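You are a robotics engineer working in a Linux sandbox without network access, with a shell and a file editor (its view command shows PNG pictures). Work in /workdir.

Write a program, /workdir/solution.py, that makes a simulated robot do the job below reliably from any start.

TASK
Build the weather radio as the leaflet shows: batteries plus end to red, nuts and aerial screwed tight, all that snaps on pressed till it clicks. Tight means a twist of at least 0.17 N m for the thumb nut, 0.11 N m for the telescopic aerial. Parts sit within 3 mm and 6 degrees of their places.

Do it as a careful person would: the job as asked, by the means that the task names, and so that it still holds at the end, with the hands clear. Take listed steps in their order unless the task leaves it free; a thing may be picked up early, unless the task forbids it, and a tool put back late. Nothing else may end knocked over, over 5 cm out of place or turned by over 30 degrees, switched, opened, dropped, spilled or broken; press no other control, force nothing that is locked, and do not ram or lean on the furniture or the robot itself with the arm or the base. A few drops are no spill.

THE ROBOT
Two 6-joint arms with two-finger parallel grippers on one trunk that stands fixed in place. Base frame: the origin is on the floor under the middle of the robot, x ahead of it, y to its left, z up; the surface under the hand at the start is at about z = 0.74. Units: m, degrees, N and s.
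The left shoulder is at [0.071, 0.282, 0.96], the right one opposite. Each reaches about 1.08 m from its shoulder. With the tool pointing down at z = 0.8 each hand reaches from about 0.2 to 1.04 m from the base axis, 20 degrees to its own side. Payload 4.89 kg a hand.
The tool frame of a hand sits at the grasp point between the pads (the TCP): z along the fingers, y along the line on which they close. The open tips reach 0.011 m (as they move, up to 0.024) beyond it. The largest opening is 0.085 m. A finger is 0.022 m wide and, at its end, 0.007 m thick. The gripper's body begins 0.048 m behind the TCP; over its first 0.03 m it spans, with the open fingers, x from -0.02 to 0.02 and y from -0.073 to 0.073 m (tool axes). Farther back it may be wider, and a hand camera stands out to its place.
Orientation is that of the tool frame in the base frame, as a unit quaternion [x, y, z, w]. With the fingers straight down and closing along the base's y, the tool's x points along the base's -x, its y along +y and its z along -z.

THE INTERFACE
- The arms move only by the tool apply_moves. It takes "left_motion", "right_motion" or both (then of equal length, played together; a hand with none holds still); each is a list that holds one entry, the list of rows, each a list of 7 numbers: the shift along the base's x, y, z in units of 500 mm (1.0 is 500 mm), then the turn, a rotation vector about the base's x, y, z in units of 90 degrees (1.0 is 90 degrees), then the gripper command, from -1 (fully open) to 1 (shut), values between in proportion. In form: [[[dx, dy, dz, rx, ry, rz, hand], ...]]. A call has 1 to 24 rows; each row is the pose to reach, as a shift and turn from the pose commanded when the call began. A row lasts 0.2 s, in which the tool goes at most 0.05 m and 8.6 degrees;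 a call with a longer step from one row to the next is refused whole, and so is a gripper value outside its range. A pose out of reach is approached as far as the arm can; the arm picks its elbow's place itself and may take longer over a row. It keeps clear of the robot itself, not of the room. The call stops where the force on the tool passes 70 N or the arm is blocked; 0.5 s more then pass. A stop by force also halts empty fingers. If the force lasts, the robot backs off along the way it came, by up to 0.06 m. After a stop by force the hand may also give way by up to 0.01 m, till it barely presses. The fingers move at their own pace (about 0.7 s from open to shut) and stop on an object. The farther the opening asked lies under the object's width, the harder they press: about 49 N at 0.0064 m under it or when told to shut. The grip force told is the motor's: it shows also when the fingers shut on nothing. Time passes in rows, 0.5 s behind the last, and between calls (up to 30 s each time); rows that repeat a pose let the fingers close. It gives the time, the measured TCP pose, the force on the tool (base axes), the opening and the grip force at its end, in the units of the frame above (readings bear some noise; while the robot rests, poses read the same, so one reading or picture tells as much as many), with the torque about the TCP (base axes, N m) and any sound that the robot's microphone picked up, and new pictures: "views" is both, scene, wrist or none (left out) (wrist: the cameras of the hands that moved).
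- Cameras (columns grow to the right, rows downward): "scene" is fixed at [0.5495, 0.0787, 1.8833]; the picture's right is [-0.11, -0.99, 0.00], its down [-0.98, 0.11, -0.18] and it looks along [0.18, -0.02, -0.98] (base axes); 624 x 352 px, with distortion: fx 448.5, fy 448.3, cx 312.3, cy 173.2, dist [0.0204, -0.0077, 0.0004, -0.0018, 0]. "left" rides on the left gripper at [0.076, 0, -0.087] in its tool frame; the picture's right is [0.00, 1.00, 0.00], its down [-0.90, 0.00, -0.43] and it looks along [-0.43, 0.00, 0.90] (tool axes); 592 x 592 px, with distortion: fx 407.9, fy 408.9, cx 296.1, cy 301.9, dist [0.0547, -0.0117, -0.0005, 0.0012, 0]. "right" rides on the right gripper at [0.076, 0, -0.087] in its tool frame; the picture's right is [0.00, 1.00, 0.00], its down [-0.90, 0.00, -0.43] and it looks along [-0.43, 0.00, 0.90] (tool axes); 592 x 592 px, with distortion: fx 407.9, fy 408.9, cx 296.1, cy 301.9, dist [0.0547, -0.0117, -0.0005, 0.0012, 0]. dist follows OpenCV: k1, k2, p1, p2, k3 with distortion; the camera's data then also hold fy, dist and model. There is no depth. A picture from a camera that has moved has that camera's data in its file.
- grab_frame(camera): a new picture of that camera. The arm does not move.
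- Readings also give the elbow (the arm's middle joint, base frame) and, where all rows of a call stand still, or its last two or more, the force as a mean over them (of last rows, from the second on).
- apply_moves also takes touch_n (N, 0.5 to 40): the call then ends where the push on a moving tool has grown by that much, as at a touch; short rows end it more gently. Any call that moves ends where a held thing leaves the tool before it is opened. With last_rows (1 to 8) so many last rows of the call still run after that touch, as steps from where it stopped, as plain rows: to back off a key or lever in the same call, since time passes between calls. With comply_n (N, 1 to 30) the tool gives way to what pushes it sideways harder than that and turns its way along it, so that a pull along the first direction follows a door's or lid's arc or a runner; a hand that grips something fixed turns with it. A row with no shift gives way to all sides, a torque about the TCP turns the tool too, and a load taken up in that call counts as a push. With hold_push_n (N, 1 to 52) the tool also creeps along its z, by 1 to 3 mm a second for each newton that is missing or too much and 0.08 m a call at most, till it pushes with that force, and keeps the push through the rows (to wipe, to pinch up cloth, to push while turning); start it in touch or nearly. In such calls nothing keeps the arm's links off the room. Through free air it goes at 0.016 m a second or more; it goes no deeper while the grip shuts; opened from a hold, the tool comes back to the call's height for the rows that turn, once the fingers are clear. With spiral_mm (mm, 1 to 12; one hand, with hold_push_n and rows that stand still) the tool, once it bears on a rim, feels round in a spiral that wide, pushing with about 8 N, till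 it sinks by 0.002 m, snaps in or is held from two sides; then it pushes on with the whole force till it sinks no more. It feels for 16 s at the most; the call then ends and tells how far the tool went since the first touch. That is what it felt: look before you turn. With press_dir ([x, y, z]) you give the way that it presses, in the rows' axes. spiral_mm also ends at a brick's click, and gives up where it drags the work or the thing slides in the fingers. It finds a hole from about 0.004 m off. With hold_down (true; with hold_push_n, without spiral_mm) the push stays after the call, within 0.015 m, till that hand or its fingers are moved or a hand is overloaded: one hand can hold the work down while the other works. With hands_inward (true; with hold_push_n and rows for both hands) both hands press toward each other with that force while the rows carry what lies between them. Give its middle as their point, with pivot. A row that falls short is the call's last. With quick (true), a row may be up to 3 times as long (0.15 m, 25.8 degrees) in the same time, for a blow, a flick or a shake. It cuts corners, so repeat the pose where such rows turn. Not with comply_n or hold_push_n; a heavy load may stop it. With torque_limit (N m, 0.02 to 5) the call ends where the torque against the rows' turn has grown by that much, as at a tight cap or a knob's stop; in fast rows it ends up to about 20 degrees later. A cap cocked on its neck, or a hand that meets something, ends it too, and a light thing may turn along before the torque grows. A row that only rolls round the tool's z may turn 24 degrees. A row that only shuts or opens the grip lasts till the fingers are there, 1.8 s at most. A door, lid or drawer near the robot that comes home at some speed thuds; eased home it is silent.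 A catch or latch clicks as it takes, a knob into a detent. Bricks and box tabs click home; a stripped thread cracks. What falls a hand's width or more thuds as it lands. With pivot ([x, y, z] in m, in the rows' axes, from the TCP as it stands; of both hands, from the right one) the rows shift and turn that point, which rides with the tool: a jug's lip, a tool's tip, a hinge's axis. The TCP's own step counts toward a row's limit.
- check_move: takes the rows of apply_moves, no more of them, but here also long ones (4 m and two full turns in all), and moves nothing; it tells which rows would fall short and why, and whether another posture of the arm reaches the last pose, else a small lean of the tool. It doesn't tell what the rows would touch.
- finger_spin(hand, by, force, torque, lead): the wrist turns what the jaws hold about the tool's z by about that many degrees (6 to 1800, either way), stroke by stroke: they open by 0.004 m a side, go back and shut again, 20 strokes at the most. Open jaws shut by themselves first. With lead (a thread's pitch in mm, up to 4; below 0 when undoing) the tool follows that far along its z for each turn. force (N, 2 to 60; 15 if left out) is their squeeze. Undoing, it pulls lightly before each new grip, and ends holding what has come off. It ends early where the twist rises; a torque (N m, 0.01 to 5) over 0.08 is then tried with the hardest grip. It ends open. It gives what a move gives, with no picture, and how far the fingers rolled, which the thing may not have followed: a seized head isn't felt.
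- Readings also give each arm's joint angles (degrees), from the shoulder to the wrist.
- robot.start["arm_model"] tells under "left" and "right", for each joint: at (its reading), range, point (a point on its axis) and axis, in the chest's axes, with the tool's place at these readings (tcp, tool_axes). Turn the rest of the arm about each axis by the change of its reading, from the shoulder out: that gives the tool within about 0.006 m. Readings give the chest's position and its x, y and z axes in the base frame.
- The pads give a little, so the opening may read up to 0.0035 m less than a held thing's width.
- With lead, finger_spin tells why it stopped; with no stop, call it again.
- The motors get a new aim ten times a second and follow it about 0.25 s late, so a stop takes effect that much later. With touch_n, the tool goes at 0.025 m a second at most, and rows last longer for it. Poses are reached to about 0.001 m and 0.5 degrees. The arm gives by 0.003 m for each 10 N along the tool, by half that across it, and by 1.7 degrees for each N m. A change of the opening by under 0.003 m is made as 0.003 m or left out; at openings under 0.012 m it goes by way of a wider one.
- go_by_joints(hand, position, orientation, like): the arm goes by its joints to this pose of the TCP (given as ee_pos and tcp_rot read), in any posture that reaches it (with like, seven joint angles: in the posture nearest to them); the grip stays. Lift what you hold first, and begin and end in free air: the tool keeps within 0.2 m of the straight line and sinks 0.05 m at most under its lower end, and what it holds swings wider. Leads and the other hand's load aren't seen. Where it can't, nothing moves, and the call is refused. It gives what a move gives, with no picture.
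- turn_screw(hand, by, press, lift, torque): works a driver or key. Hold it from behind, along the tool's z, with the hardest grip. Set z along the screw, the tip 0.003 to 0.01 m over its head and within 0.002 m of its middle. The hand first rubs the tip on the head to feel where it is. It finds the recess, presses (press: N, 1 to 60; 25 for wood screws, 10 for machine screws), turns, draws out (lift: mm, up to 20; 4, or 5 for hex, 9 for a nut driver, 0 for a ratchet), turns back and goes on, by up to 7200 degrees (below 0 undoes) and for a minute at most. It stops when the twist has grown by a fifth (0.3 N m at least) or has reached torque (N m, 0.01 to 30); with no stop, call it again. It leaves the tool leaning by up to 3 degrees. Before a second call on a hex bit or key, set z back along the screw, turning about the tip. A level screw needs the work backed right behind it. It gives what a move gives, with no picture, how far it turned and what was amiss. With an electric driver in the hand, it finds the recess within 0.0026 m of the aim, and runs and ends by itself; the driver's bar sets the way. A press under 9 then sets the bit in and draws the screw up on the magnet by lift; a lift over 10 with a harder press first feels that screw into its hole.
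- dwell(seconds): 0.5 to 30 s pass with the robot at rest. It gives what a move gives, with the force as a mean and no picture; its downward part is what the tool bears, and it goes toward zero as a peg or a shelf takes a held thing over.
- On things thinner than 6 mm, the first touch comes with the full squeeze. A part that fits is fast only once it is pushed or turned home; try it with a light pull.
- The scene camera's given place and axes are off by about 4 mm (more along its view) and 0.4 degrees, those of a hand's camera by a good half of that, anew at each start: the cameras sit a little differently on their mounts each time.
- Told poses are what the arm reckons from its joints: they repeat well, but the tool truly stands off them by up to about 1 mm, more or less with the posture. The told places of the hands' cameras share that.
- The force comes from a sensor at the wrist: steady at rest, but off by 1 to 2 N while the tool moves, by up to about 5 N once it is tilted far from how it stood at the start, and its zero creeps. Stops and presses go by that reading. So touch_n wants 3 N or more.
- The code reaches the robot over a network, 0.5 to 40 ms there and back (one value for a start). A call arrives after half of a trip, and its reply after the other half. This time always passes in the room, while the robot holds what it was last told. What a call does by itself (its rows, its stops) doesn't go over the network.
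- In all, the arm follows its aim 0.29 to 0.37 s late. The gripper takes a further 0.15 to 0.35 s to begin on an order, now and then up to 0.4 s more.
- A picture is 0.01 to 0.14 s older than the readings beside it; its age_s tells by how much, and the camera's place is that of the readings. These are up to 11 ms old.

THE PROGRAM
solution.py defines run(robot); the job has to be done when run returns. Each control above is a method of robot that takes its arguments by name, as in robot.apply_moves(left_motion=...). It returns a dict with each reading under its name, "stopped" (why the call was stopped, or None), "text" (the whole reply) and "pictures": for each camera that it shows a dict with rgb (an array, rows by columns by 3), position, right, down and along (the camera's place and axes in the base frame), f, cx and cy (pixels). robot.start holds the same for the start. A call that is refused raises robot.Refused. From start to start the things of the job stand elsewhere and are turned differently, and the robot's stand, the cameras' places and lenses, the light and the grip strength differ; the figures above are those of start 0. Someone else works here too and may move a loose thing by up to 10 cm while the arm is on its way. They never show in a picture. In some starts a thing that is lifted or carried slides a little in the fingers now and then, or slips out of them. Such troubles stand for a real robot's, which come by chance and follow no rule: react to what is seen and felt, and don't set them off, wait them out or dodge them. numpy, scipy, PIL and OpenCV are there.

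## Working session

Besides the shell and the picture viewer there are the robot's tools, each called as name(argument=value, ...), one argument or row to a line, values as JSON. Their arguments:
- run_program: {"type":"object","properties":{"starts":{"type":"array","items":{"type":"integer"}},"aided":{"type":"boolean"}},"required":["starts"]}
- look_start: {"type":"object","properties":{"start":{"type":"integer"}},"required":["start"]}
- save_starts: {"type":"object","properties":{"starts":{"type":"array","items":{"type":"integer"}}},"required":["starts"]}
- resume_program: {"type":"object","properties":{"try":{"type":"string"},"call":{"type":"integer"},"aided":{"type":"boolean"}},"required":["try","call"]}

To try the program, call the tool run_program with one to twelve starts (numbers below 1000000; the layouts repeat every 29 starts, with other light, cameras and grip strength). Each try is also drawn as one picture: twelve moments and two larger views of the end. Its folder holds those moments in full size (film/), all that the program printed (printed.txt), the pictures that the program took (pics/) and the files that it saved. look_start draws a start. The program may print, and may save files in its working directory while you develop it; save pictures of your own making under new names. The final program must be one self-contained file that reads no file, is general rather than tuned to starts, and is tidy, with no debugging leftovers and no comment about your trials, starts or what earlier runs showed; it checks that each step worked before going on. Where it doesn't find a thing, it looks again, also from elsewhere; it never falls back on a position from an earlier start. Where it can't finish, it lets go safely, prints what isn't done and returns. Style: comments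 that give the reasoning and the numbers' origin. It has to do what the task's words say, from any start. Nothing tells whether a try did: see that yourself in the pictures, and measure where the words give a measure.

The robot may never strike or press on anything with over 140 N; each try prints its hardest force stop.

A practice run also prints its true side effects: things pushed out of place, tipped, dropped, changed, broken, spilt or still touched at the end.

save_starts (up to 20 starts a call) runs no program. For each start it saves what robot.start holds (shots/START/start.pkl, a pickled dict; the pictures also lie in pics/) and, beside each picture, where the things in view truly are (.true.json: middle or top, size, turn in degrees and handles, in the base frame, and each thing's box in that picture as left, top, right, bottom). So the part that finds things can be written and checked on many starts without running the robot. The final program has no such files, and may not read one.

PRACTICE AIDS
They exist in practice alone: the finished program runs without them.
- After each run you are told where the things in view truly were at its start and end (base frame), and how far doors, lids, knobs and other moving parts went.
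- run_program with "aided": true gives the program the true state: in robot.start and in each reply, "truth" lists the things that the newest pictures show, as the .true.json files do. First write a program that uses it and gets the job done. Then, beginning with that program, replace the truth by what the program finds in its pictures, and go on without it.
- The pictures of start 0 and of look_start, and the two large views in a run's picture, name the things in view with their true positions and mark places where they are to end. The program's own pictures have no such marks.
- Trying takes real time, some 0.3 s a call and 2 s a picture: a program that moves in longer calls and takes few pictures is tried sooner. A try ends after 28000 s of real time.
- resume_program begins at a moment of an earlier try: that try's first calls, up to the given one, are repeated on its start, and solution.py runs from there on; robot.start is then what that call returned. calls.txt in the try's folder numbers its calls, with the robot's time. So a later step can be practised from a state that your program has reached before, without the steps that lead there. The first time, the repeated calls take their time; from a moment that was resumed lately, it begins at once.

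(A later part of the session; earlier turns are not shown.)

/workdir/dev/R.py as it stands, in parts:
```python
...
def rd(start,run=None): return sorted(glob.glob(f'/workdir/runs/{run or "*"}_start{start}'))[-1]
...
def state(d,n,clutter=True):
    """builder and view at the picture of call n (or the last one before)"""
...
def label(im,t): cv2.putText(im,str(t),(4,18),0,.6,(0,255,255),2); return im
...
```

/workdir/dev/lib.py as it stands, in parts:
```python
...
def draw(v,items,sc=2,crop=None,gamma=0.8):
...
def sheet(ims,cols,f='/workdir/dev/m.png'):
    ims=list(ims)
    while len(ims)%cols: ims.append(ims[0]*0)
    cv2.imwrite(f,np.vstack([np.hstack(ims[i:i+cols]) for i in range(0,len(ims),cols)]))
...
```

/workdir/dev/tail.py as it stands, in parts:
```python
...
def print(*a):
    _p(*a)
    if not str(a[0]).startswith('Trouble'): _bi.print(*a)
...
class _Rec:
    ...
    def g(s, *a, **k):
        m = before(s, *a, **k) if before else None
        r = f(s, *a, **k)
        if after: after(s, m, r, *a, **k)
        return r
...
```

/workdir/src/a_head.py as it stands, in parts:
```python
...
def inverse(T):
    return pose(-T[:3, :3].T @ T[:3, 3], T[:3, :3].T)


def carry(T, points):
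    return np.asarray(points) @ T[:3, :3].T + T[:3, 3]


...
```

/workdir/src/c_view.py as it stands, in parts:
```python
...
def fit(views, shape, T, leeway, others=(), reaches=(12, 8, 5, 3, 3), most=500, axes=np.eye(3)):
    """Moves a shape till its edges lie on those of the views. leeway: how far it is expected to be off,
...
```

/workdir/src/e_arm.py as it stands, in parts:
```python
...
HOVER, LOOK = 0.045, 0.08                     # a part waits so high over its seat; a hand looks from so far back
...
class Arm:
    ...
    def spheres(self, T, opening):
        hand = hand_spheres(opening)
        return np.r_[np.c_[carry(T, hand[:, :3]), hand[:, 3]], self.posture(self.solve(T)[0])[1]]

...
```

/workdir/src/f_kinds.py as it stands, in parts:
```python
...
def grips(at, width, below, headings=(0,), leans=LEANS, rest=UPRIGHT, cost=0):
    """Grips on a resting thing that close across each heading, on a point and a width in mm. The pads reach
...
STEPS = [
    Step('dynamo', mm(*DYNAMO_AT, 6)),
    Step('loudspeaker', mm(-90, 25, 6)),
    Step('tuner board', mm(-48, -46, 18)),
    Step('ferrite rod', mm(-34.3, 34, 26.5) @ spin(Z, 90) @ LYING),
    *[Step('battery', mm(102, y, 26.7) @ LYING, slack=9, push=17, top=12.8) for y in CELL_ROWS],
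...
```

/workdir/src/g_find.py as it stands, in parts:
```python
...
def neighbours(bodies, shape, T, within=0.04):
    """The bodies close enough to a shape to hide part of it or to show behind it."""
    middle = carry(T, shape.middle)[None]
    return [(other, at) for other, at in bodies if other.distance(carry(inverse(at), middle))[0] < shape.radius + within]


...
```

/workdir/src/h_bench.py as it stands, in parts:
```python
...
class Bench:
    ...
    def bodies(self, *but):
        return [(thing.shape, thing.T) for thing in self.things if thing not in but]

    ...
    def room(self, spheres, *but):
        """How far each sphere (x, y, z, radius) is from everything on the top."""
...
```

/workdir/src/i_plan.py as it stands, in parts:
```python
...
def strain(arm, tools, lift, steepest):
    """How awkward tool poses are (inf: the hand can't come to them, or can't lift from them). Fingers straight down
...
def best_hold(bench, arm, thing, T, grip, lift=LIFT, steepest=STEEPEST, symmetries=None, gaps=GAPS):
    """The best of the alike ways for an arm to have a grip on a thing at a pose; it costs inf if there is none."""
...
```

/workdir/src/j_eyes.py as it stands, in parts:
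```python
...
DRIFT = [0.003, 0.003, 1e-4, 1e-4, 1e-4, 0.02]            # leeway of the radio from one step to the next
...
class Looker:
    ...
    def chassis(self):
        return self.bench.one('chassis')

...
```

View /workdir/dev/m.png

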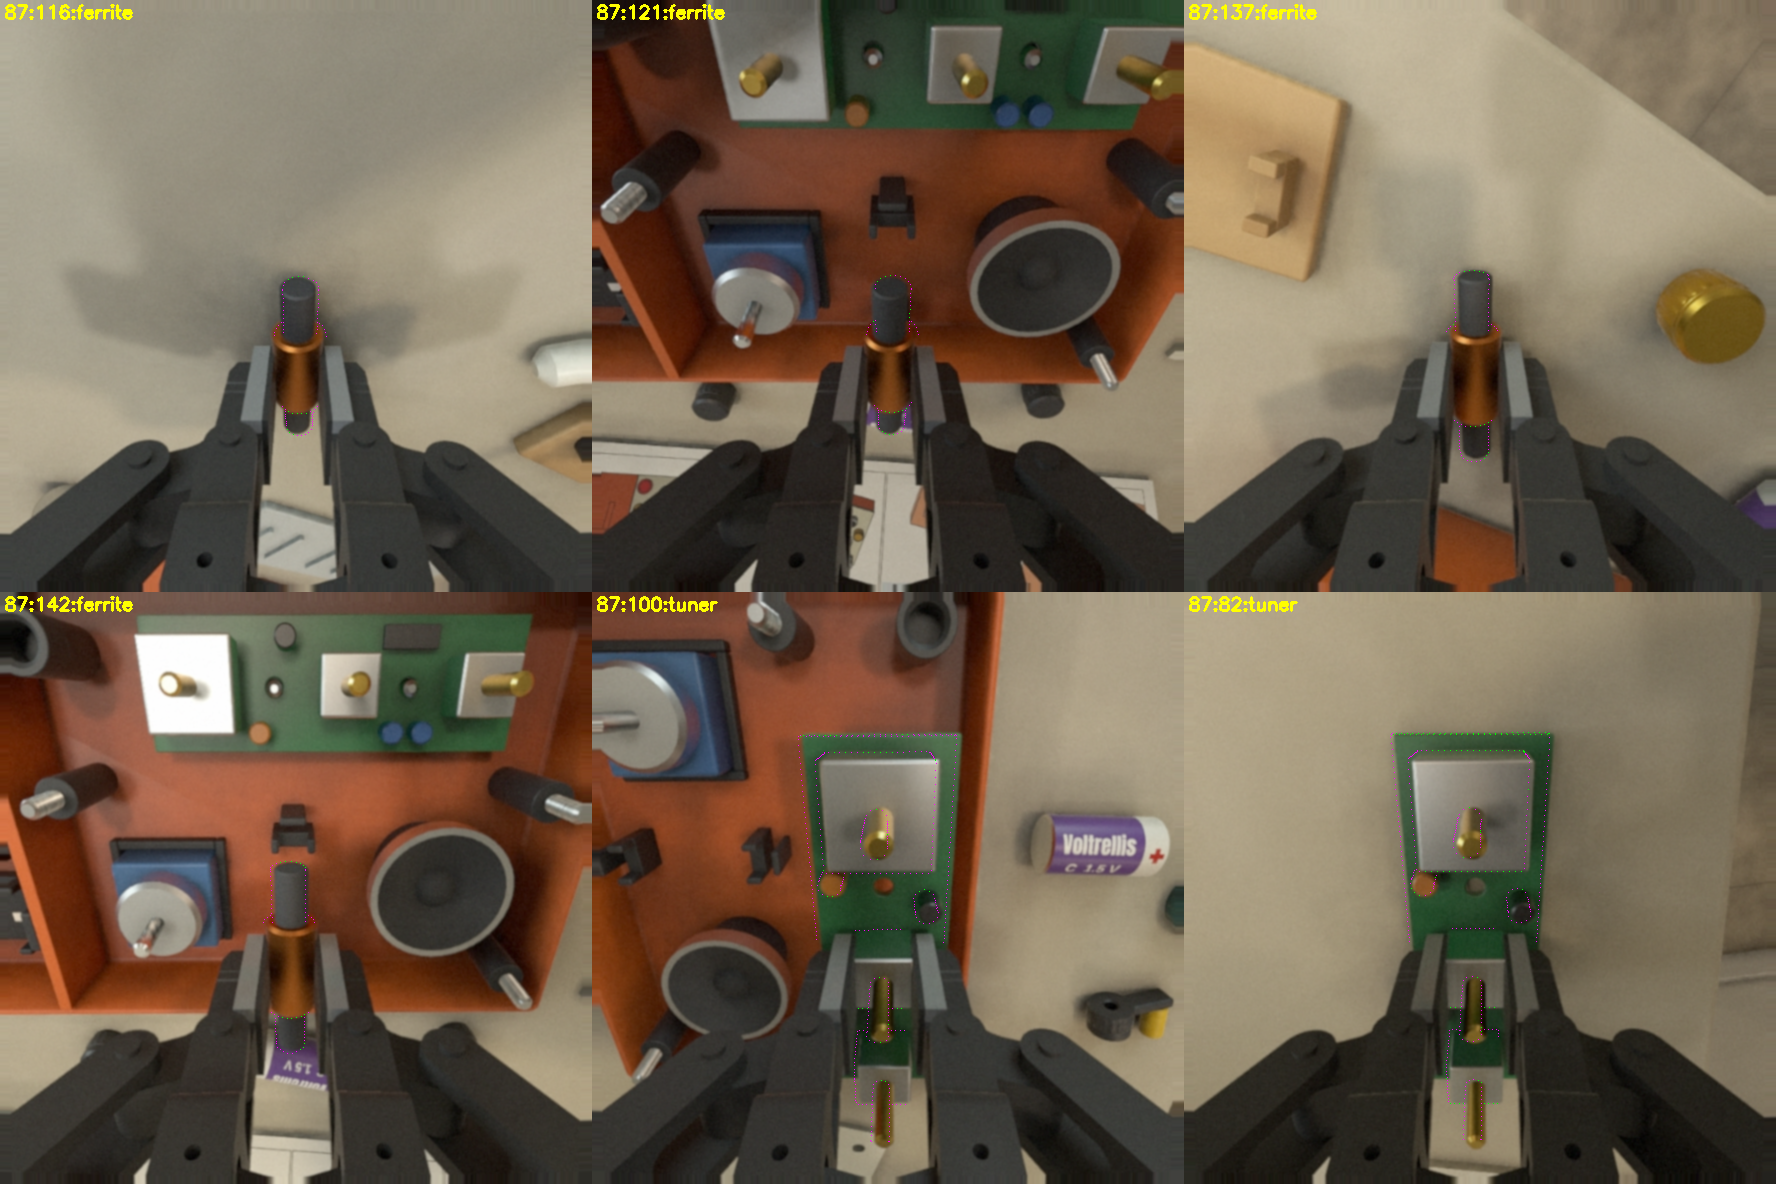

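```bash
cd /workdir; for s in 90 92 93 95; do echo == $s; awk '/STEP 4/,/STEP 7/' runs/020_start$s/printed.txt | grep -v "sight\|eased\|gripped\|STEP" | cut -c1-170 | sed 's/TRUE-me/T/; s/yaw.*//' | head -42; done
```

```text
== 90
[134 283s]  take battery r lean 0 w 25 open 47 cost 0.0 at [0.737 -0.272 0.771]
[136 287s]   refit battery 1 share 0.66 [1.1 0.6 -0.0][-0.0 0.0 0.1]  T [-1.0 -1.0 0.0] 
[138 290s]   refit battery 2 share 0.64 [0.1 -0.0 -0.0][-0.0 0.0 -0.0]  T [-1.0 -1.0 0.0] 
[142 296s]  insert battery r lean 0 w 25 open 33 cost 0.4 at [0.756 -0.1 0.785]
[146 303s]   refit chassis 1 share 0.51 [-1.0 0.1 0.0][-0.0 -0.0 -0.0] 
[149 308s]     r apply_ {'touch_n': 4} at [756.0 -99.9 792.7] F [1.7 0.2 -1.1] tz -0.01 w 0.0252 | touch
[150 310s]     r apply_ {'hold_push_n': 17} at [756.1 -100.0 784.9] F [-2.7 -5.6 13.8] tz 0.01 w 0.0252 | heard: snap
[151 311s]   lowered True [0.7 0.6 -0.0][0.6 -0.3 -0.1] F [1.1 -3.9 1.5] heard: snap
[154 316s]   refit chassis 1 share 0.57 [-0.2 0.5 0.0][0.0 -0.0 0.0] 
[154 316s]   inspect battery share 0.78 [-0.0 0.3 0.3][-0.1 5.8 0.2]  T [2.0 1.0 0.0] 
[154 316s]  take battery r lean 0 w 25 open 47 cost 0.0 at [0.842 -0.396 0.771]
[156 319s]   refit battery 1 share 0.67 [0.1 -0.7 -0.0][0.0 0.0 0.4]  T [1.0 1.0 0.0] 
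[158 322s]   refit battery 2 share 0.65 [0.1 -0.1 -0.0][0.0 0.0 -0.0]  T [1.0 1.0 0.0] 
[162 329s]  insert battery r lean 0 w 25 open 33 cost 0.6 at [0.798 -0.094 0.785]
[166 334s]   refit chassis 1 share 0.55 [0.1 -0.4 0.0][0.0 -0.0 -0.1] 
[169 338s]     r apply_ {'touch_n': 4} at [798.2 -94.5 797.5] F [0.3 -3.3 -1.5] tz -0.02 w 0.0255 | touch
[170 340s]     r apply_ {'hold_push_n': 17} at [799.0 -94.7 784.6] F [0.8 -4.8 6.4] tz 0.0 w 0.0255 | heard: snap
[172 342s]   lowered True [0.8 0.8 -0.4][0.2 -0.2 0.0] F [3.1 -3.6 0.0] heard: snap
[175 346s]   refit chassis 1 share 0.57 [-0.2 0.5 0.0][0.0 -0.0 0.0] 
[175 346s]   inspect battery share 0.80 [0.4 0.1 -0.2][-0.0 5.6 0.1]  T [1.0 0.0 0.0] 
[175 346s]  take battery r lean 15 w 25 open 47 cost 0.2 at [0.944 -0.075 0.773]
[177 350s]   refit battery 1 share 0.67 [0.2 -0.5 -0.0][0.0 0.0 0.5]  T [0.0 1.0 0.0] 
[179 354s]   refit battery 2 share 0.65 [0.1 -0.2 -0.0][0.0 0.0 -0.0]  T [-0.0 1.0 0.0] 
[183 360s]  insert battery r lean 15 w 25 open 33 cost 0.7 at [0.84 -0.085 0.787]
[187 366s]   refit chassis 1 share 0.56 [-0.0 -0.2 -0.0][0.0 -0.0 -0.0] 
[190 370s]     r apply_ {'touch_n': 4} at [841.4 -85.6 795.1] F [0.5 -1.4 0.0] tz 0.0 w 0.0255 | touch
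[191 372s]     r apply_ {'hold_push_n': 17} at [841.1 -85.5 787.0] F [-0.4 -2.0 9.6] tz -0.02 w 0.0255 | heard: snap
[192 373s]   lowered True [-0.0 0.7 0.0][0.4 -0.2 -0.4] F [4.6 -0.8 1.5] heard: snap
[195 378s]   refit chassis 1 share 0.53 [0.2 0.1 -0.0][0.0 -0.0 0.1] 
[195 378s]   inspect battery share 0.82 [0.6 -0.1 0.3][-0.0 5.5 -0.6]  T [1.0 0.0 0.0] 
== 92
[131 256s]  take battery r lean 21 w 25 open 47 cost 2.0 at [1.04 -0.292 0.772]
[134 267s]   refit battery 1 share 0.84 [0.3 0.1 -0.0][0.0 0.0 0.4]  T [-1.0 1.0 0.0] 
[136 270s]   refit battery 2 share 0.82 [-0.0 -0.1 -0.0][0.0 0.0 0.0]  T [-1.0 1.0 0.0] 
[140 277s]  insert battery r lean 15 w 25 open 33 cost 0.6 at [0.743 -0.121 0.787]
[144 282s]   refit chassis 1 share 0.64 [0.2 0.5 -0.0][0.0 0.0 -0.3] 
[146 285s]     r apply_ {'touch_n': 6} at [742.4 -119.7 805.4] F [-0.2 -0.7 -0.9] tz 0.01 w 0.0253 | touch
[147 287s]     r apply_ {'hold_push_n': 17} at [743.0 -120.2 787.7] F [-1.4 -3.4 10.4] tz 0.03 w 0.0253 | 
[148 288s]   lowered True [0.3 0.1 1.0][0.1 -0.0 0.1] F [2.0 -1.7 0.2] 
[151 292s]   refit chassis 1 share 0.61 [-0.8 -0.4 -0.0][0.0 0.0 0.2] 
[151 292s]   inspect battery share 0.94 [0.2 0.3 1.1][-0.0 1.4 -0.4]  T [-0.0 1.0 1.0] 
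[151 292s]  approach battery r lean 0 w 0 open 0 cost 0.0 at [0.742 -0.124 0.812]
[153 296s]   refit chassis 1 share 0.60 [1.5 0.5 0.0][0.0 -0.0 -0.2] 
[155 299s]     r apply_ {'touch_n': 4} at [743.8 -123.0 805.5] F [0.4 0.3 0.4] tz 0.0 w 0.0 | touch
[155 299s]   top high 1.5 z 805.5
[156 301s]     r apply_ {'hold_push_n': 15} at [744.8 -122.9 803.7] F [-2.7 -2.0 15.7] tz 0.02 w 0.0 | heard: snap
Trouble: no hand can bring the battery to its place.
[158 303s] RECOVER
Trouble: no hand can bring the battery to its place.
[158 303s] RECOVER
Trouble: no hand can bring the battery to its place.
[158 303s] RECOVER
Trouble: no hand can bring the battery to its place.
[158 303s] RECOVER
Trouble: no hand can bring the battery to its place.
[158 303s] RECOVER
Trouble: no hand can bring the battery to its place.
[158 303s] RECOVER
Trouble: no hand can bring the battery to its place.
[158 303s] RECOVER
Trouble: no hand can bring the battery to its place.
[158 303s] RECOVER
Not done: battery, battery, panel, lid
[159 318s] END cpu 39
== 93
[185 364s]  take battery r lean 1 w 25 open 47 cost 0.1 at [0.877 -0.137 0.775]
[188 374s]   refit battery 1 share 0.71 [1.8 0.6 -2.7][-0.0 3.7 0.3]  T [-2.0 -0.0 3.0] 
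[190 377s]   refit battery 2 share 0.72 [0.2 -0.0 0.0][0.0 -0.9 0.1]  T [-3.0 -0.0 3.0] 
[194 383s]  insert battery r lean 0 w 25 open 33 cost 0.5 at [0.787 0.012 0.785]
[198 390s]   refit chassis 1 share 0.49 [-0.3 0.9 0.0][-0.0 -0.0 -0.3] 
[200 392s]     r apply_ {'touch_n': 6} at [786.4 13.2 805.0] F [0.0 0.5 2.3] tz 0.02 w 0.0253 | touch
[201 394s]     r apply_ {'hold_push_n': 17} at [786.5 12.5 802.7] F [-4.5 -3.5 13.4] tz 0.11 w 0.0253 | 
[202 399s]     r apply_ {'hold_push_n': 17, 'spiral_mm': 3} at [784.8 11.7 790.3] F [-0.1 -0.4 1.7] tz -0.08 w 0.0253 | the right tool went since the first touch: [-0.001
[202 399s]   lowered True [1.6 -0.9 5.7][2.7 -3.1 -1.9] F [-0.1 -0.4 1.7] 
[205 403s]   refit chassis 1 share 0.46 [0.2 -0.3 0.0][-0.0 -0.0 0.1] 
[205 403s]   inspect battery share 0.83 [1.3 -0.4 6.5][6.4 1.6 -1.8]  T [-0.0 0.0 8.0] 
[205 403s]  approach battery r lean 0 w 0 open 0 cost 0.0 at [0.786 0.013 0.812]
[207 408s]   refit chassis 1 share 0.58 [0.1 0.2 0.0][-0.0 0.0 0.1] 
[209 411s]     r apply_ {'touch_n': 4} at [786.4 12.7 812.3] F [0.2 -0.1 0.6] tz 0.01 w 0.0 | touch
[209 411s]   top high 8.4 z 812.3
[210 413s]     r apply_ {'hold_push_n': 15} at [787.4 12.5 804.3] F [-2.1 -3.1 13.7] tz 0.06 w 0.0 | heard: snap
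[213 416s]  take battery r lean 15 w 25 open 47 cost 0.2 at [1.008 -0.28 0.773]
[215 420s]   refit battery 1 share 0.79 [-0.1 0.5 -0.0][0.0 -0.0 0.0]  T [0.0 0.0 0.0] 
[217 423s]   refit battery 2 share 0.76 [0.1 0.2 -0.0][0.0 -0.0 0.0]  T [0.0 0.0 0.0] 
[221 429s]  insert battery r lean 15 w 25 open 33 cost 0.7 at [0.827 -0.003 0.786]
[225 434s]   refit chassis 1 share 0.66 [0.2 1.5 0.0][-0.0 -0.0 -0.0] 
[227 437s]     r apply_ {'touch_n': 6} at [827.2 -1.7 806.5] F [0.6 -0.1 1.0] tz 0.03 w 0.0255 | touch
[228 439s]     r apply_ {'hold_push_n': 17} at [827.1 -2.4 805.0] F [-4.9 -2.9 15.2] tz 0.17 w 0.0255 | 
[229 447s]     r apply_ {'hold_push_n': 17, 'spiral_mm': 3} at [825.6 -0.9 787.2] F [0.8 -0.4 1.7] tz 0.06 w 0.0255 | the right tool went since the first touch: [-0.0013,
[229 447s]   lowered True [-0.2 -1.7 0.9][4.3 -6.8 -1.9] F [0.8 -0.4 1.7] heard: snap
[232 452s]   refit chassis 1 share 0.74 [-0.2 -0.6 0.0][-0.0 -0.0 -0.1] 
[232 452s]   inspect battery share 0.91 [1.8 -0.1 0.8][-0.0 0.9 -1.6]  T [-1.0 -1.0 1.0] 
[232 452s]  take battery r lean 15 w 25 open 47 cost 0.5 at [0.948 -0.186 0.773]
[234 455s]   refit battery 1 share 0.80 [0.5 0.3 -0.0][0.0 0.0 -0.2]  T [-0.0 1.0 0.0] 
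[236 458s]   refit battery 2 share 0.77 [0.1 -0.0 -0.0][0.0 0.0 -0.0]  T [-0.0 1.0 0.0] 
[240 465s]  put_down r lean 15 w 25 open 47 cost 0.1 at [0.781 -0.345 0.773]
[246 476s]     r apply_ {'touch_n': 4} at [780.9 -344.9 772.4] F [-0.5 -0.2 1.5] tz 0.0 w 0.0255 | touch
[248 479s]  take battery r lean 0 w 25 open 47 cost 0.0 at [0.778 -0.345 0.77]
[250 481s]   refit battery 1 share 0.21 [0.0 0.0 0.0][0.0 0.0 0.0]  T [2.0 -11.0 1.0] 
Trouble: the battery is not where it was.
[250 481s] RECOVER
[250 481s] SEARCH battery
[252 483s]   find battery 0.58 [0.779 -0.356 0.753]
[252 483s]  take battery r lean 0 w 25 open 47 cost 0.0 at [0.779 -0.356 0.771]
[254 485s]   refit battery 1 share 0.74 [0.2 0.3 -0.0][-0.0 -0.0 0.0]  T [1.0 0.0 0.0] 
[256 489s]   refit battery 2 share 0.72 [0.1 0.0 -0.0][-0.0 -0.0 -0.0]  T [1.0 0.0 0.0] 
[260 495s]  insert battery r lean 0 w 25 open 33 cost 0.8 at [0.869 -0.012 0.784]
== 95
[120 240s]  take battery r lean 0 w 25 open 47 cost 0.1 at [0.709 -0.469 0.771]
[122 244s]   refit battery 1 share 0.79 [-0.2 0.1 -0.0][0.0 -0.0 0.1]  T [1.0 0.0 0.0] 
[124 247s]   refit battery 2 share 0.78 [0.2 -0.2 -0.0][0.0 -0.0 -0.1]  T [0.0 0.0 0.0] 
[128 254s]  insert battery r lean 0 w 25 open 33 cost 0.4 at [0.772 -0.207 0.785]
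[132 259s]   refit chassis 1 share 0.72 [0.3 1.7 -0.0][0.0 0.0 0.0] 
[134 262s]     r apply_ {'touch_n': 6} at [772.6 -206.1 804.6] F [0.1 -1.1 -1.2] tz 0.01 w 0.0256 | touch
[135 264s]     r apply_ {'hold_push_n': 17} at [772.0 -206.5 787.3] F [-1.5 -4.4 6.8] tz 0.02 w 0.0256 | 
[136 265s]     r apply_ {} at [772.0 -206.5 786.0] F [-0.9 -2.3 -0.9] tz 0.02 w 0.0256 | heard: snap
[136 265s]   lowered True [1.0 -0.2 1.3][0.1 -0.1 -0.0] F [-0.9 -2.3 -0.9] heard: snap
[139 269s]   refit chassis 1 share 0.68 [-0.0 0.3 -0.0][0.0 0.0 -0.1] 
[139 269s]   inspect battery share 0.81 [1.8 0.3 2.2][-0.2 -0.5 0.2]  T [-0.0 -1.0 1.0] 
[139 269s]  take battery r lean 0 w 25 open 47 cost 0.3 at [0.767 -0.306 0.771]
[141 276s]   refit battery 1 share 0.52 [0.6 0.3 -0.0][-0.0 -0.0 2.6]  T [0.0 -1.0 0.0] 
[143 279s]   refit battery 2 share 0.51 [0.0 0.1 -0.0][-0.0 0.0 0.1]  T [0.0 -1.0 0.0] 
[147 286s]  insert battery r lean 0 w 25 open 33 cost 0.6 at [0.815 -0.205 0.785]
[151 294s]   SLID [-1.9 -0.1 2.3][-0.0 -1.6 0.0]  T [0.0 -1.0 2.0] 
[151 294s]   refit chassis 1 share 0.65 [-0.2 0.4 -0.0][0.0 0.0 -0.0] 
[154 299s]     r apply_ {'touch_n': 4} at [815.2 -206.5 792.6] F [0.9 0.9 -0.9] tz 0.0 w 0.0253 | touch
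[155 301s]     r apply_ {'hold_push_n': 17} at [815.0 -206.4 784.9] F [-4.5 -1.0 14.2] tz 0.03 w 0.0253 | heard: snap
[156 302s]   lowered True [0.2 0.1 -2.1][-0.0 0.2 0.0] F [0.4 0.0 0.4] heard: snap
[159 306s]   refit chassis 1 share 0.67 [0.1 -0.3 -0.0][0.0 0.0 0.0] 
[159 306s]   inspect battery share 0.81 [1.9 0.4 1.2][0.1 -1.2 0.4]  T [-0.0 -1.0 0.0] 
[159 306s]  take battery r lean 8 w 25 open 47 cost 0.3 at [0.756 -0.354 0.773]
[161 310s]   refit battery 1 share 0.10 [0.0 0.0 0.0][0.0 0.0 0.0]  T [-41.0 61.0 -2.0] 
Trouble: the battery is not where it was.
[161 310s] RECOVER
[161 310s] SEARCH battery
[163 312s]   find battery 0.43 [0.718 -0.293 0.753]
[163 312s]  take battery r lean 0 w 25 open 47 cost 0.0 at [0.718 -0.293 0.771]
[165 315s]   refit battery 1 share 0.53 [0.5 -0.1 -0.0][-0.0 0.0 0.5]  T [-2.0 -0.0 0.0] 
[167 318s]   refit battery 2 share 0.51 [0.2 0.0 -0.0][-0.0 0.0 -0.0]  T [-2.0 -0.0 0.0] 
[171 325s]  insert battery r lean 0 w 25 open 33 cost 0.6 at [0.858 -0.205 0.785]
[175 332s]   refit chassis 1 share 0.46 [-0.7 -2.1 0.0][-0.0 0.0 -0.0] 
[178 337s]     r apply_ {'touch_n': 4} at [857.7 -207.7 791.8] F [1.5 -0.3 -0.7] tz 0.0 w 0.0253 | touch
[179 339s]     r apply_ {'hold_push_n': 17} at [857.8 -207.3 784.5] F [-2.3 -1.9 14.7] tz -0.02 w 0.0253 | heard: snap
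[181 340s]   lowered True [0.0 0.3 -0.2][0.0 -0.2 0.1] F [3.5 -1.3 -1.6] heard: snap
[184 344s]   refit chassis 1 share 0.52 [-0.1 0.5 -0.0][0.0 -0.0 0.1] 
[184 344s]   inspect battery share 0.79 [-0.2 -0.2 0.9][-0.1 5.2 0.4]  T [0.0 1.0 0.0] 
```

```bash
cd /workdir/dev; export OPENBLAS_NUM_THREADS=1; python R.py 93:225:chassis,batt 93:232:chassis,batt 95:132:chassis,batt 92:144:chassis,batt 90:146:chassis,batt 95:175:chassis,batt
```

```text
(no output)
```

View /workdir/dev/m.png

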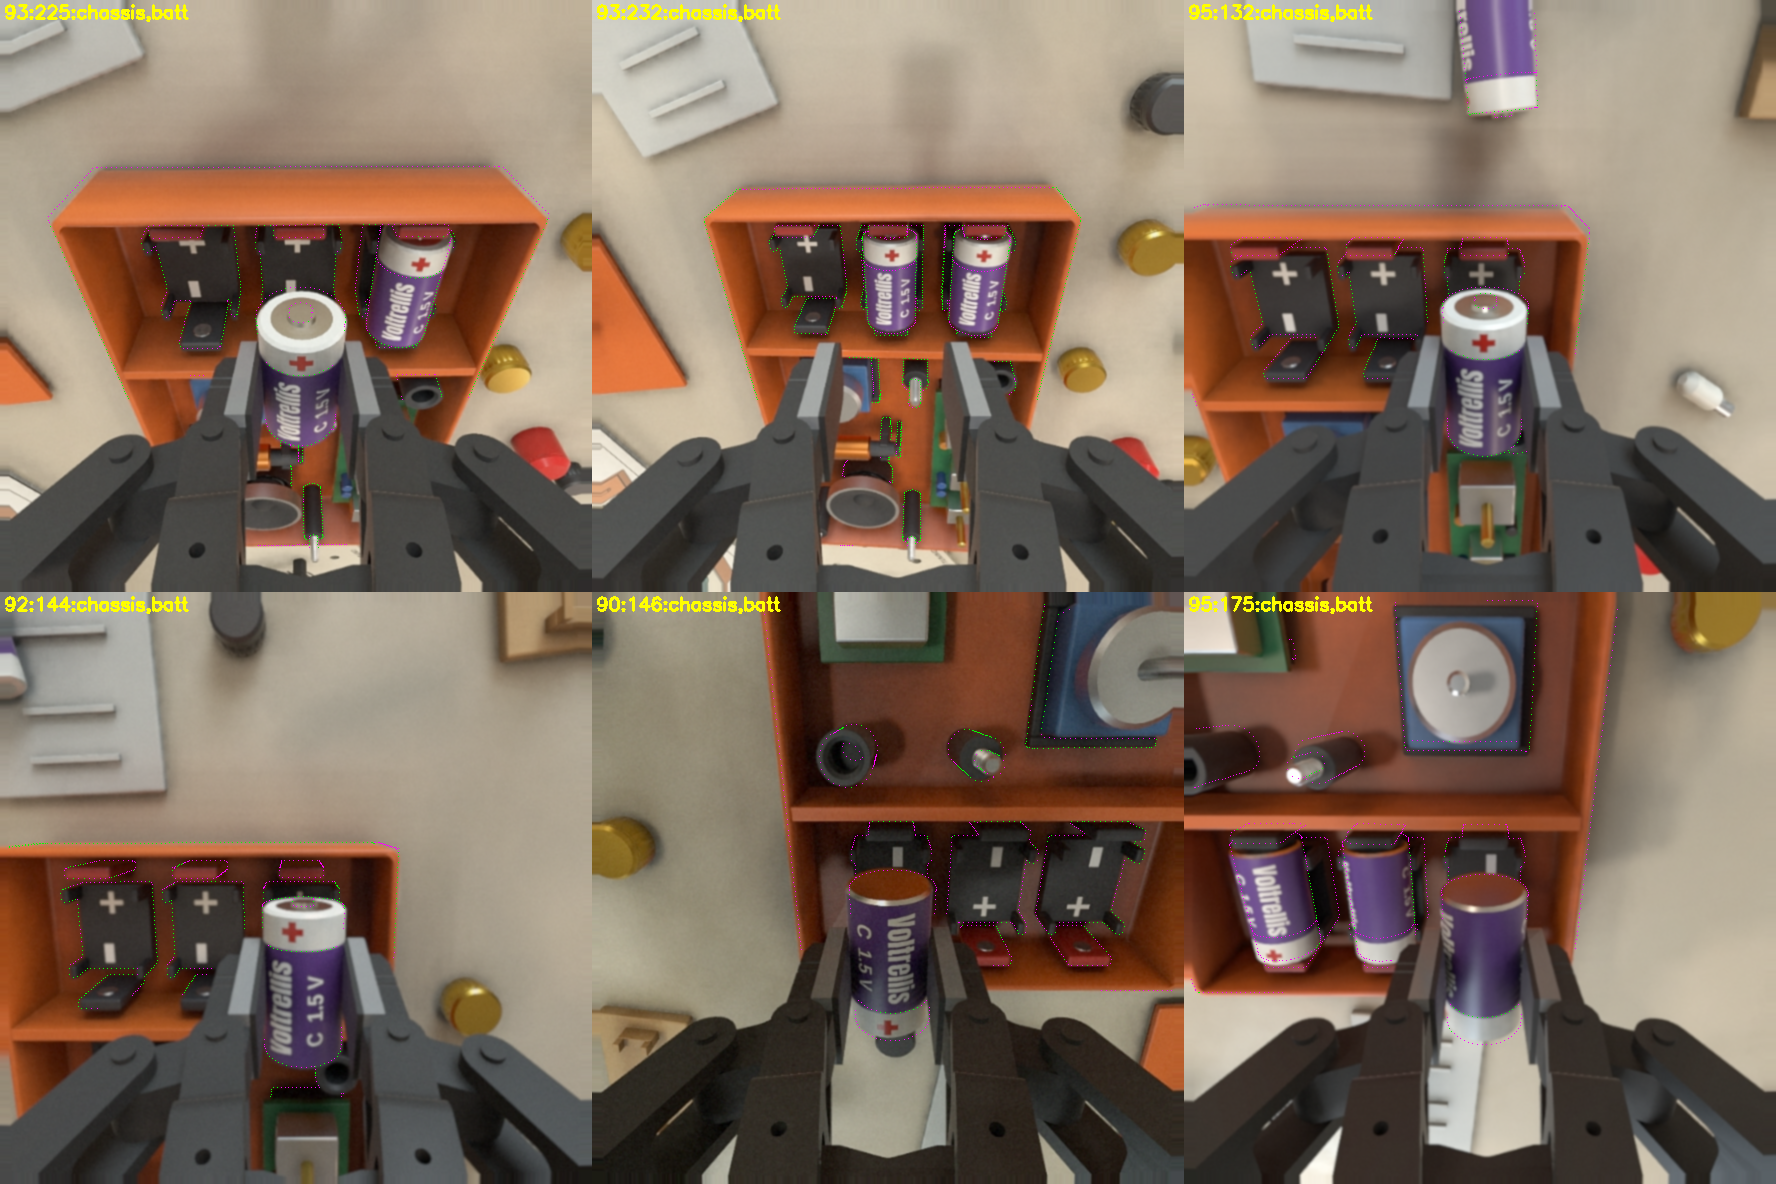

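```bash
cd /workdir/dev; export OPENBLAS_NUM_THREADS=1; cat > z1.py <<'E'
from R import *
ims=[]
for st,n,box_ in ((93,225,(30,140,330,390)),(93,232,(100,160,400,410)),(95,132,(130,180,430,430)),(92,144,(130,220,430,470))):
    B,v=state(rd(st),n,False)
    c=B.chassis; T,sh=fit([v],c.shape,c.T,DRIFT,neighbours(B.bench.bodies(c),c.shape,c.T))
    it=[(c.shape,T,B.bench.bodies(c))]+[(t.shape,t.T,B.bench.bodies(t)) for t in B.bench.things if t.kind.name=='battery']
    im=draw(v,it,3); x0,y0,x1,y1=[3*k for k in box_]; ims.append(label(im[y0:y1,x0:x1].copy(),(st,n)))
sheet(ims,2)
E
python z1.py
```

```text
(no output)
```

View /workdir/dev/m.png

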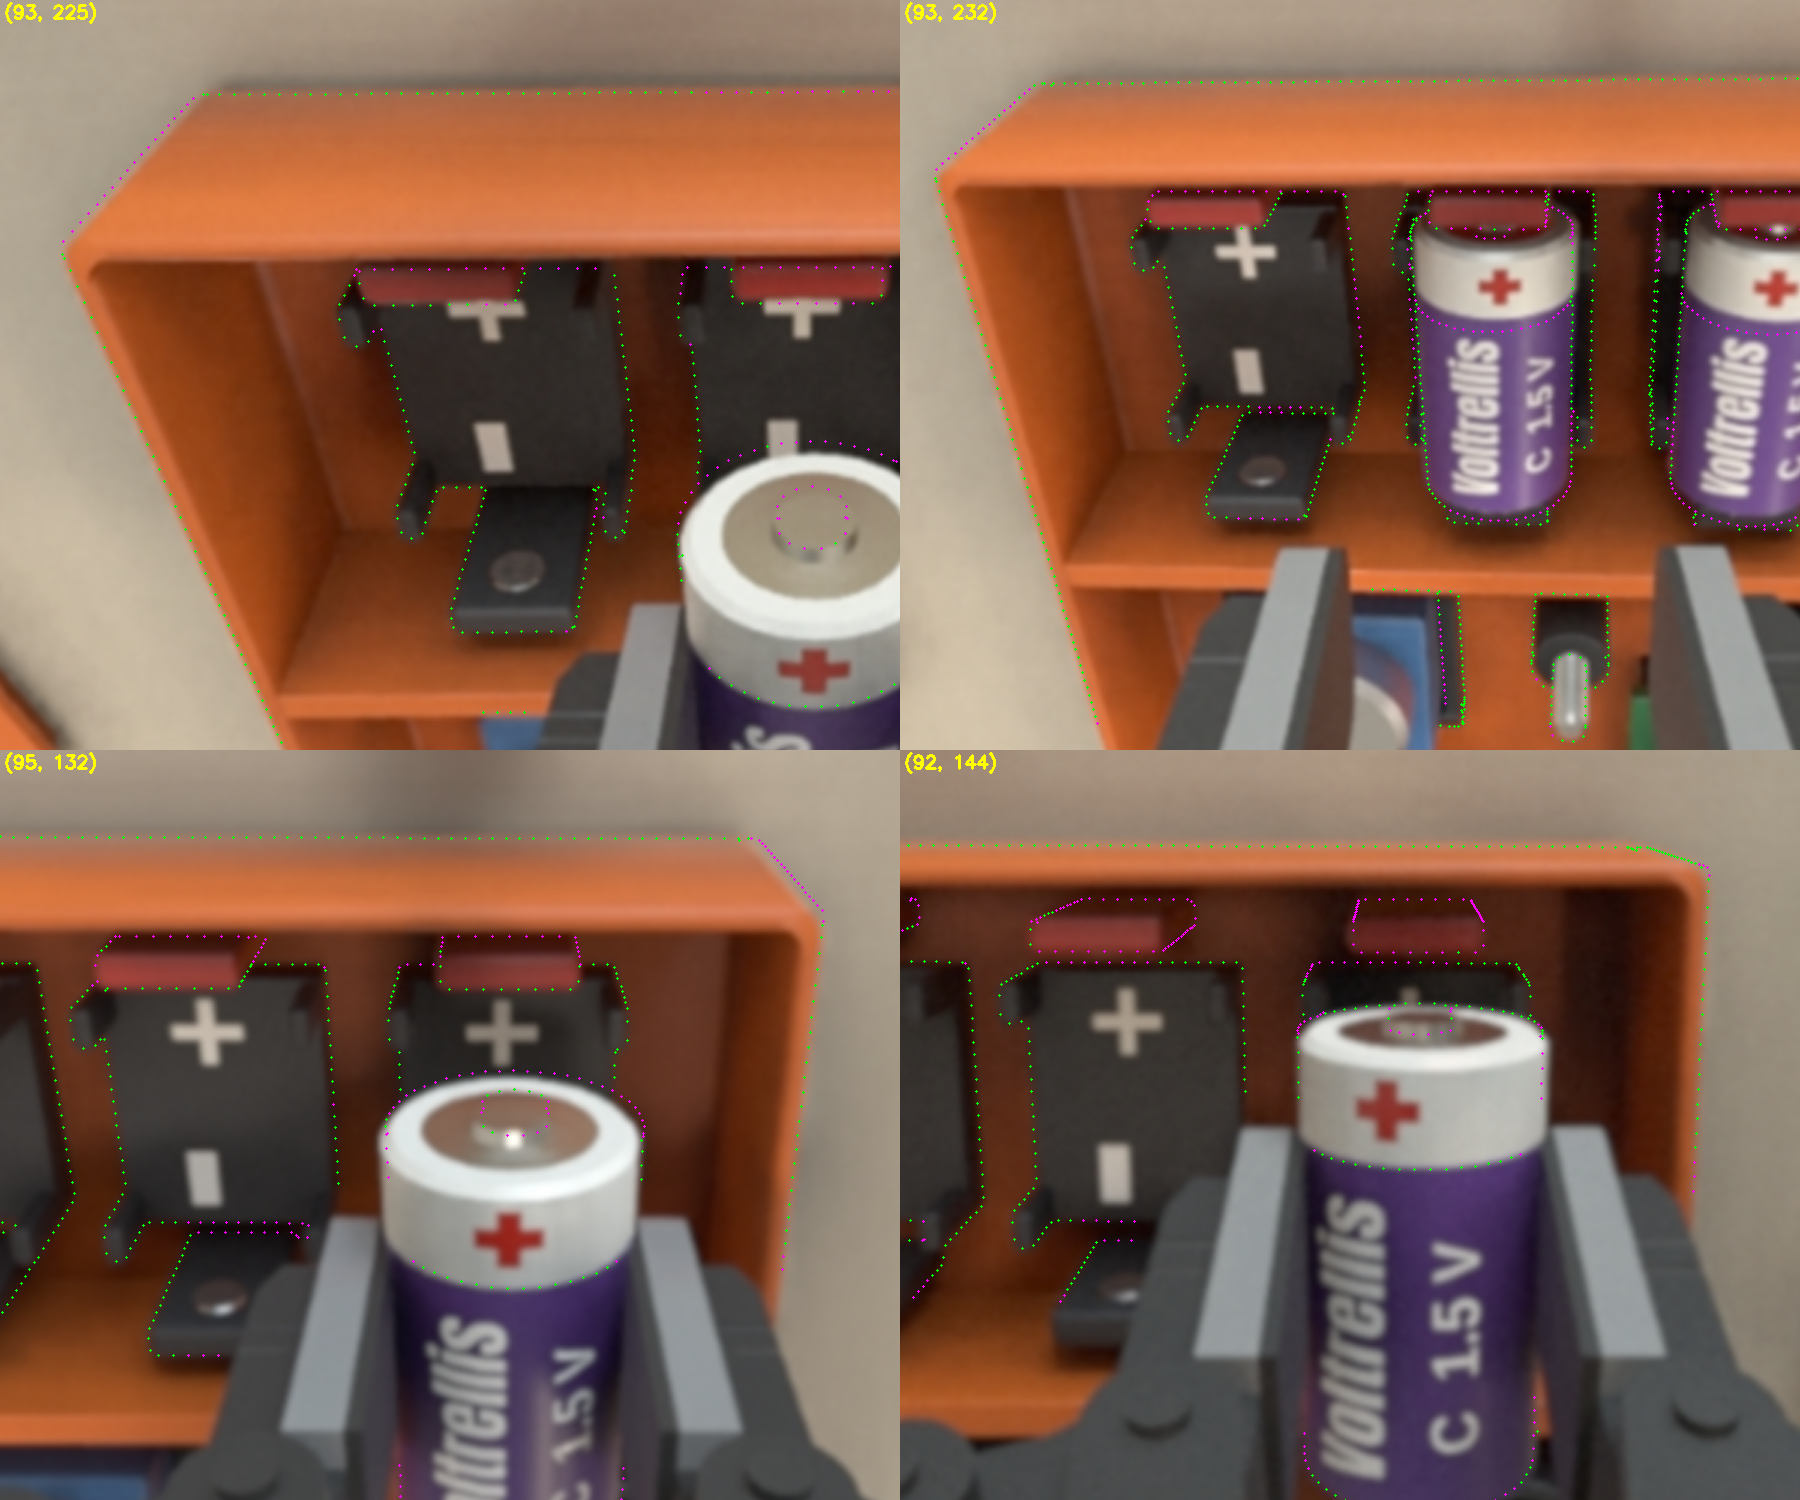

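```bash
cd /workdir/dev; export OPENBLAS_NUM_THREADS=1; cat > z2.py <<'E'
from R import *
B,v=state(rd(92),158); b=B.bench
for t in b.things: print(t.kind.name,np.round(t.middle,3),t.seat is not None)
for t in [t for t in b.things if t.kind.name=='battery' and t.seat is None]:
    print('battery',t.middle, [ (round(h.cost,2)) for a in B.arms for g in t.kind.grips for h in [best_hold(b,a,t,t.T,g)] if h.cost<np.inf])
    seat=B.chassis.T@STEPS[5].seat
    print(' seat',[ (round(h.cost,2)) for a in B.arms for g in t.kind.grips for h in [best_hold(b,a,t,seat,g,HOVER,20)] if h.cost<np.inf])
a=B.arms[1]; g=t.kind.grips[0]
tools=seat@t.kind.symmetries@g.tool; c=strain(a,tools,HOVER,20); i=c.argmin(); print(c[i])
for op in (0.025,0.033):
    s=a.spheres(tools[i],op); r=b.room(s,t); k=r.argmin(); print(op,r[k],carry(inverse(B.chassis.T),s[k,:3])*1000,s[k,3])
E
python z2.py; grep -n "lid" ../runs/020_start95/printed.txt | head; 
```

```text
chassis [ 0.79  -0.023  0.768] True
panel [0.918 0.31  0.754] False
lid [ 0.949 -0.247  0.752] False
stand [ 0.632 -0.313  0.752] False
tray [ 0.84  -0.265  0.744] False
tuner board [0.746 0.026 0.778] True
loudspeaker [0.818 0.065 0.762] True
dynamo [ 0.825 -0.045  0.772] True
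battery [ 0.755 -0.366  0.753] False
battery [ 0.742 -0.124  0.767] True
battery [ 0.755 -0.366  0.753] False
tuning knob [0.668 0.057 0.748] False
cap [0.697 0.165 0.754] False
crank [0.627 0.387 0.749] False
thumb nut [ 0.728 -0.302  0.747] False
thumb nut [ 0.66  -0.077  0.747] False
small knob [0.644 0.141 0.748] False
small knob [ 0.764 -0.255  0.748] False
aerial [ 0.637 -0.372  0.815] False
bulb [0.656 0.    0.747] False
ferrite rod [0.825 0.009 0.766] True
battery [ 0.75489288 -0.3657617   0.75280387] []
 seat [np.float64(0.87), np.float64(0.82), np.float64(0.84), np.float64(0.79), np.float64(0.62), np.float64(0.72), np.float64(0.72), np.float64(0.63), np.float64(0.73), np.float64(0.74)]
battery [ 0.75486758 -0.36566445  0.75284181] []
 seat [np.float64(0.87), np.float64(0.82), np.float64(0.84), np.float64(0.79), np.float64(0.62), np.float64(0.72), np.float64(0.72), np.float64(0.63), np.float64(0.73), np.float64(0.74)]
0.004805604976466277
0.025 0.0032499999999997865 [ 94.5 -16.   24. ] 0.0035
0.033 0.0016483756575615544 [ 99.5        -23.5         32.18142929] 0.006
3:[33 76s]   find lid 0.75 [1.098 -0.418 0.752]
186:[232 439s] STEP 8 lid cpu 29
187:[232 439s]  take lid r lean 30 w 75 open 85 cost 2.1 at [1.051 -0.387 0.76]
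190:[232 439s] STEP 8 lid cpu 29
191:[232 439s]  take lid r lean 30 w 75 open 85 cost 2.1 at [1.051 -0.387 0.76]
194:[232 439s] STEP 8 lid cpu 30
195:[232 439s]  take lid r lean 30 w 75 open 85 cost 2.1 at [1.051 -0.387 0.76]
198:[232 439s] STEP 8 lid cpu 30
199:[232 439s]  take lid r lean 30 w 75 open 85 cost 2.1 at [1.051 -0.387 0.76]
202:[232 439s] STEP 8 lid cpu 31
```

```bash
cd /workdir/dev; export OPENBLAS_NUM_THREADS=1; grep -h "find " ../runs/020_start92/printed.txt | cut -c1-100; for s in 87 88 90 93 95; do grep -h "find " ../runs/020_start$s/printed.txt | awk '{printf "%s%s:%s ", $4, ($5 ~ /^[a-z]/ ? "" : ""), ($5 ~ /^[a-z]/ ? $6 : $5)}'; echo; done; cat p1.py; cat p5.py
```

```text
[20 42s]   find chassis 0.32 [0.788 -0.025 0.768]
[33 73s]   find panel 0.71 [0.918 0.31 0.754]
[33 73s]   find lid 0.84 [0.949 -0.247 0.752]
[33 73s]   find stand 0.56 [0.632 -0.313 0.752]
[33 73s]   find tray 0.57 [0.84 -0.265 0.744]
[33 73s]   find tuner board 0.57 [0.703 0.284 0.76]
[33 73s]   find loudspeaker 0.56 [0.706 -0.24 0.756]
[33 73s]   find dynamo 0.65 [0.96 -0.111 0.766]
[33 73s]   find ferrite rod 0.63 [0.627 -0.084 0.748]
[33 73s]   find battery 0.58 [0.755 -0.366 0.753]
[33 73s]   find battery 0.54 [1.046 -0.293 0.753]
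[33 73s]   find battery 0.35 [0.755 -0.366 0.753]
[33 73s]   find tuning knob 0.69 [0.668 0.057 0.748]
[33 73s]   find cap 0.72 [0.697 0.165 0.754]
[33 73s]   find crank 0.61 [0.627 0.387 0.749]
[33 73s]   find thumb nut 0.78 [0.728 -0.302 0.747]
[33 73s]   find thumb nut 0.71 [0.66 -0.077 0.747]
[33 73s]   find small knob 0.83 [0.644 0.141 0.748]
[33 73s]   find small knob 0.82 [0.764 -0.255 0.748]
[33 73s]   find aerial 0.57 [0.637 -0.372 0.815]
[33 73s]   find bulb 0.39 [0.656 0.0 0.747]
[110 221s]   find ferrite rod 0.70 [0.604 -0.03 0.748]
chassis:0.32 panel:0.66 lid:0.88 stand:0.58 tray:0.72 tuner:0.72 loudspeaker:0.57 dynamo:0.68 ferrite:0.74 battery:0.52 battery:0.48 battery:0.48 tuning:0.68 cap:0.72 crank:0.59 thumb:0.77 thumb:0.71 small:0.87 small:0.84 aerial:0.52 bulb:0.49 tuner:0.60 
chassis:0.30 panel:0.62 lid:0.90 stand:0.52 tray:0.70 tuner:0.52 loudspeaker:0.57 dynamo:0.59 ferrite:0.73 battery:0.51 battery:0.40 battery:0.40 tuning:0.84 cap:0.66 crank:0.67 thumb:0.72 thumb:0.67 small:0.86 small:0.82 aerial:0.61 bulb:0.45 
chassis:0.35 panel:0.65 lid:0.84 stand:0.50 tray:0.69 tuner:0.53 loudspeaker:0.55 dynamo:0.64 ferrite:0.64 battery:0.58 battery:0.56 battery:0.53 tuning:0.75 cap:0.71 crank:0.76 thumb:0.79 thumb:0.69 small:0.87 small:0.87 aerial:0.59 bulb:0.37 
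chassis:0.31 panel:0.59 lid:0.86 stand:0.56 tray:0.57 tuner:0.57 loudspeaker:0.56 dynamo:0.61 ferrite:0.68 battery:0.64 battery:0.52 battery:0.33 tuning:0.78 cap:0.75 crank:0.78 thumb:0.71 thumb:0.68 small:0.90 small:0.87 aerial:0.67 bulb:0.56 battery:0.58 
chassis:0.36 panel:0.65 lid:0.75 stand:0.60 tray:0.63 tuner:0.59 loudspeaker:0.45 dynamo:0.48 ferrite:0.67 battery:0.57 battery:0.32 battery:0.31 tuning:0.81 cap:0.69 crank:0.71 thumb:0.82 thumb:0.81 small:0.86 small:0.82 aerial:0.52 bulb:0.39 battery:0.43 
from lib import *
cv2.setNumThreads(1)
# survey offline -> bench pickles
def survey(l):
    arms,V,Cv=survey_views(l); b=V[0].bench; out=[]
    for k in KINDS.values():
        if k.name=='loudspeaker': b.carve(V)
        for i in range(k.count):
            lo,hi=b.low-.01,b.high+.01
            if k.name=='aerial': c=b.one('stand').middle; lo,hi=c-.1,c+.1
            m,T=find(V,k,b.bodies(),lo,hi,k.rests[:1],(TABLE+.008*(k.name=='aerial'),),b.allowed())
            t=Thing(k,T)
            if k.name=='chassis': t.T=calibrate(V+Cv,arms,CHASSIS,T); t.seat=np.eye(4)
            if m>SURE or k.name=='chassis': b.things.append(t)
            out.append(f"{k.name[:5]} {m*100:.0f}")
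    b.carve(V+Cv)
    print(l,np.round([b.low[0],b.high[1]],3),', '.join(out),flush=True)
    pickle.dump((list((t.kind.name,t.T) for t in b.things),[a.mount_error for a in arms]),open(f'/tmp/found{l}.pkl','wb'))
    things=b.things; b.things=[]; b.clutter=np.float32(b.clutter); pickle.dump(b.__dict__|{'grid':None},open(f'/tmp/bench{l}.pkl','wb'))
for l in map(int,sys.argv[1:]): survey(l)
# planner dry run
from p2 import *
def desc(h): return f"{h.arm.side[0]}{angle(h.tool[:3,2],-Z):.0f}/{h.grip.width*1000:.0f}:{h.cost:.1f}"
def goto(b,A,a,T,tag,out):
    for o in A:
        if o is not a and not np.allclose(o.T,o.home):
            if route(b,o,o.home) is None: out.append('NOPARK')
            o.T=o.home
    r=route(b,a,T)
    if r is None: out.append('NOROUTE-'+tag)
    else:
        other=A[a is A[0]]; S=other.spheres(other.home,.085)
        d=min((np.linalg.norm(a.spheres(P,.04)[-20:,None,:3]-S[None,-20:,:3],axis=2)-a.spheres(P,.04)[-20:,3:]-S[None,-20:,3]).min() for w in r for P in w[::2]) if r else 1
        if d<.05: out.append(f'NEAR{d:.2f}')
    a.T=T
def do(b,A,t,legs,out,lift):
    for k,(h,P,h2) in enumerate(legs):
        a=h.arm; a.opening=a.asked=h.opening; goto(b,A,a,backed(h.tool,LOOK),'pick',out)
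        a.load,a.in_hand=t,inverse(h.grip.tool); a.opening=h.grip.width; a.asked=0; a.T=raised(h.tool,.025)
        goto(b,A,a,raised(h2.tool,lift if k==len(legs)-1 else .025),'put',out); a.load=None; t.T=P; a.T=backed(h2.tool,LOOK); a.opening=a.asked=h2.opening
for l in map(int,sys.argv[1:]):
    t0=time.time(); b=bench_of(l); A=mkarms(l); out=[]; n=0
    for a in A: a.T=a.home
    way,bl=plan_chassis(b,A); c=b.one('chassis')
    for t in bl:
        legs=plan(b,A,t,b.spots(t,way[-1][:3,3],[(CHASSIS,T) for T in way]),lift=.025)
        out.append('clear '+t.kind.name[:5]+' '+(' '.join(desc(h)+'>'+desc(h2) for h,P,h2 in legs) if legs else 'NOPLAN'))
        if legs: do(b,A,t,legs,out,.025); n+=len(legs)
    if not np.allclose(way[0],way[-1]):
        legs=plan(b,A,c,[way[-1]],lift=.025); out.append('drag '+(' '.join(desc(h)+'>'+desc(h2) for h,P,h2 in legs) if legs else 'NOPLAN')); b.place_radio(way[-1])
    for s in STEPS:
        seat=c.T@s.seat; ts=[t for t in b.things if t.kind is s.kind and t.seat is None]
        if not ts: out.append(s.kind.name[:5]+' missing'); continue
        P=[(plan_seating(b,A,t,s),t) for t in ts]; P=[p for p in P if p[0]]
        if not P: out.append(s.kind.name[:5]+' NOPLAN'); t=ts[0]
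        else:
            legs,t=min(P,key=lambda p:sum(h.cost+h2.cost+HANDLING for h,_,h2 in p[0])); n+=len(legs)
            if len(legs)>1 or max(legs[0][0].cost,legs[0][2].cost)>.95: out.append(s.kind.name[:5]+' '+' '.join(desc(h)+'>'+desc(h2) for h,P,h2 in legs))
            do(b,A,t,legs,out,HOVER)
        t.seat=s.seat; t.T=seat
    print(l,f'{time.time()-t0:.0f}s n={n} |',' | '.join(out),flush=True)
```

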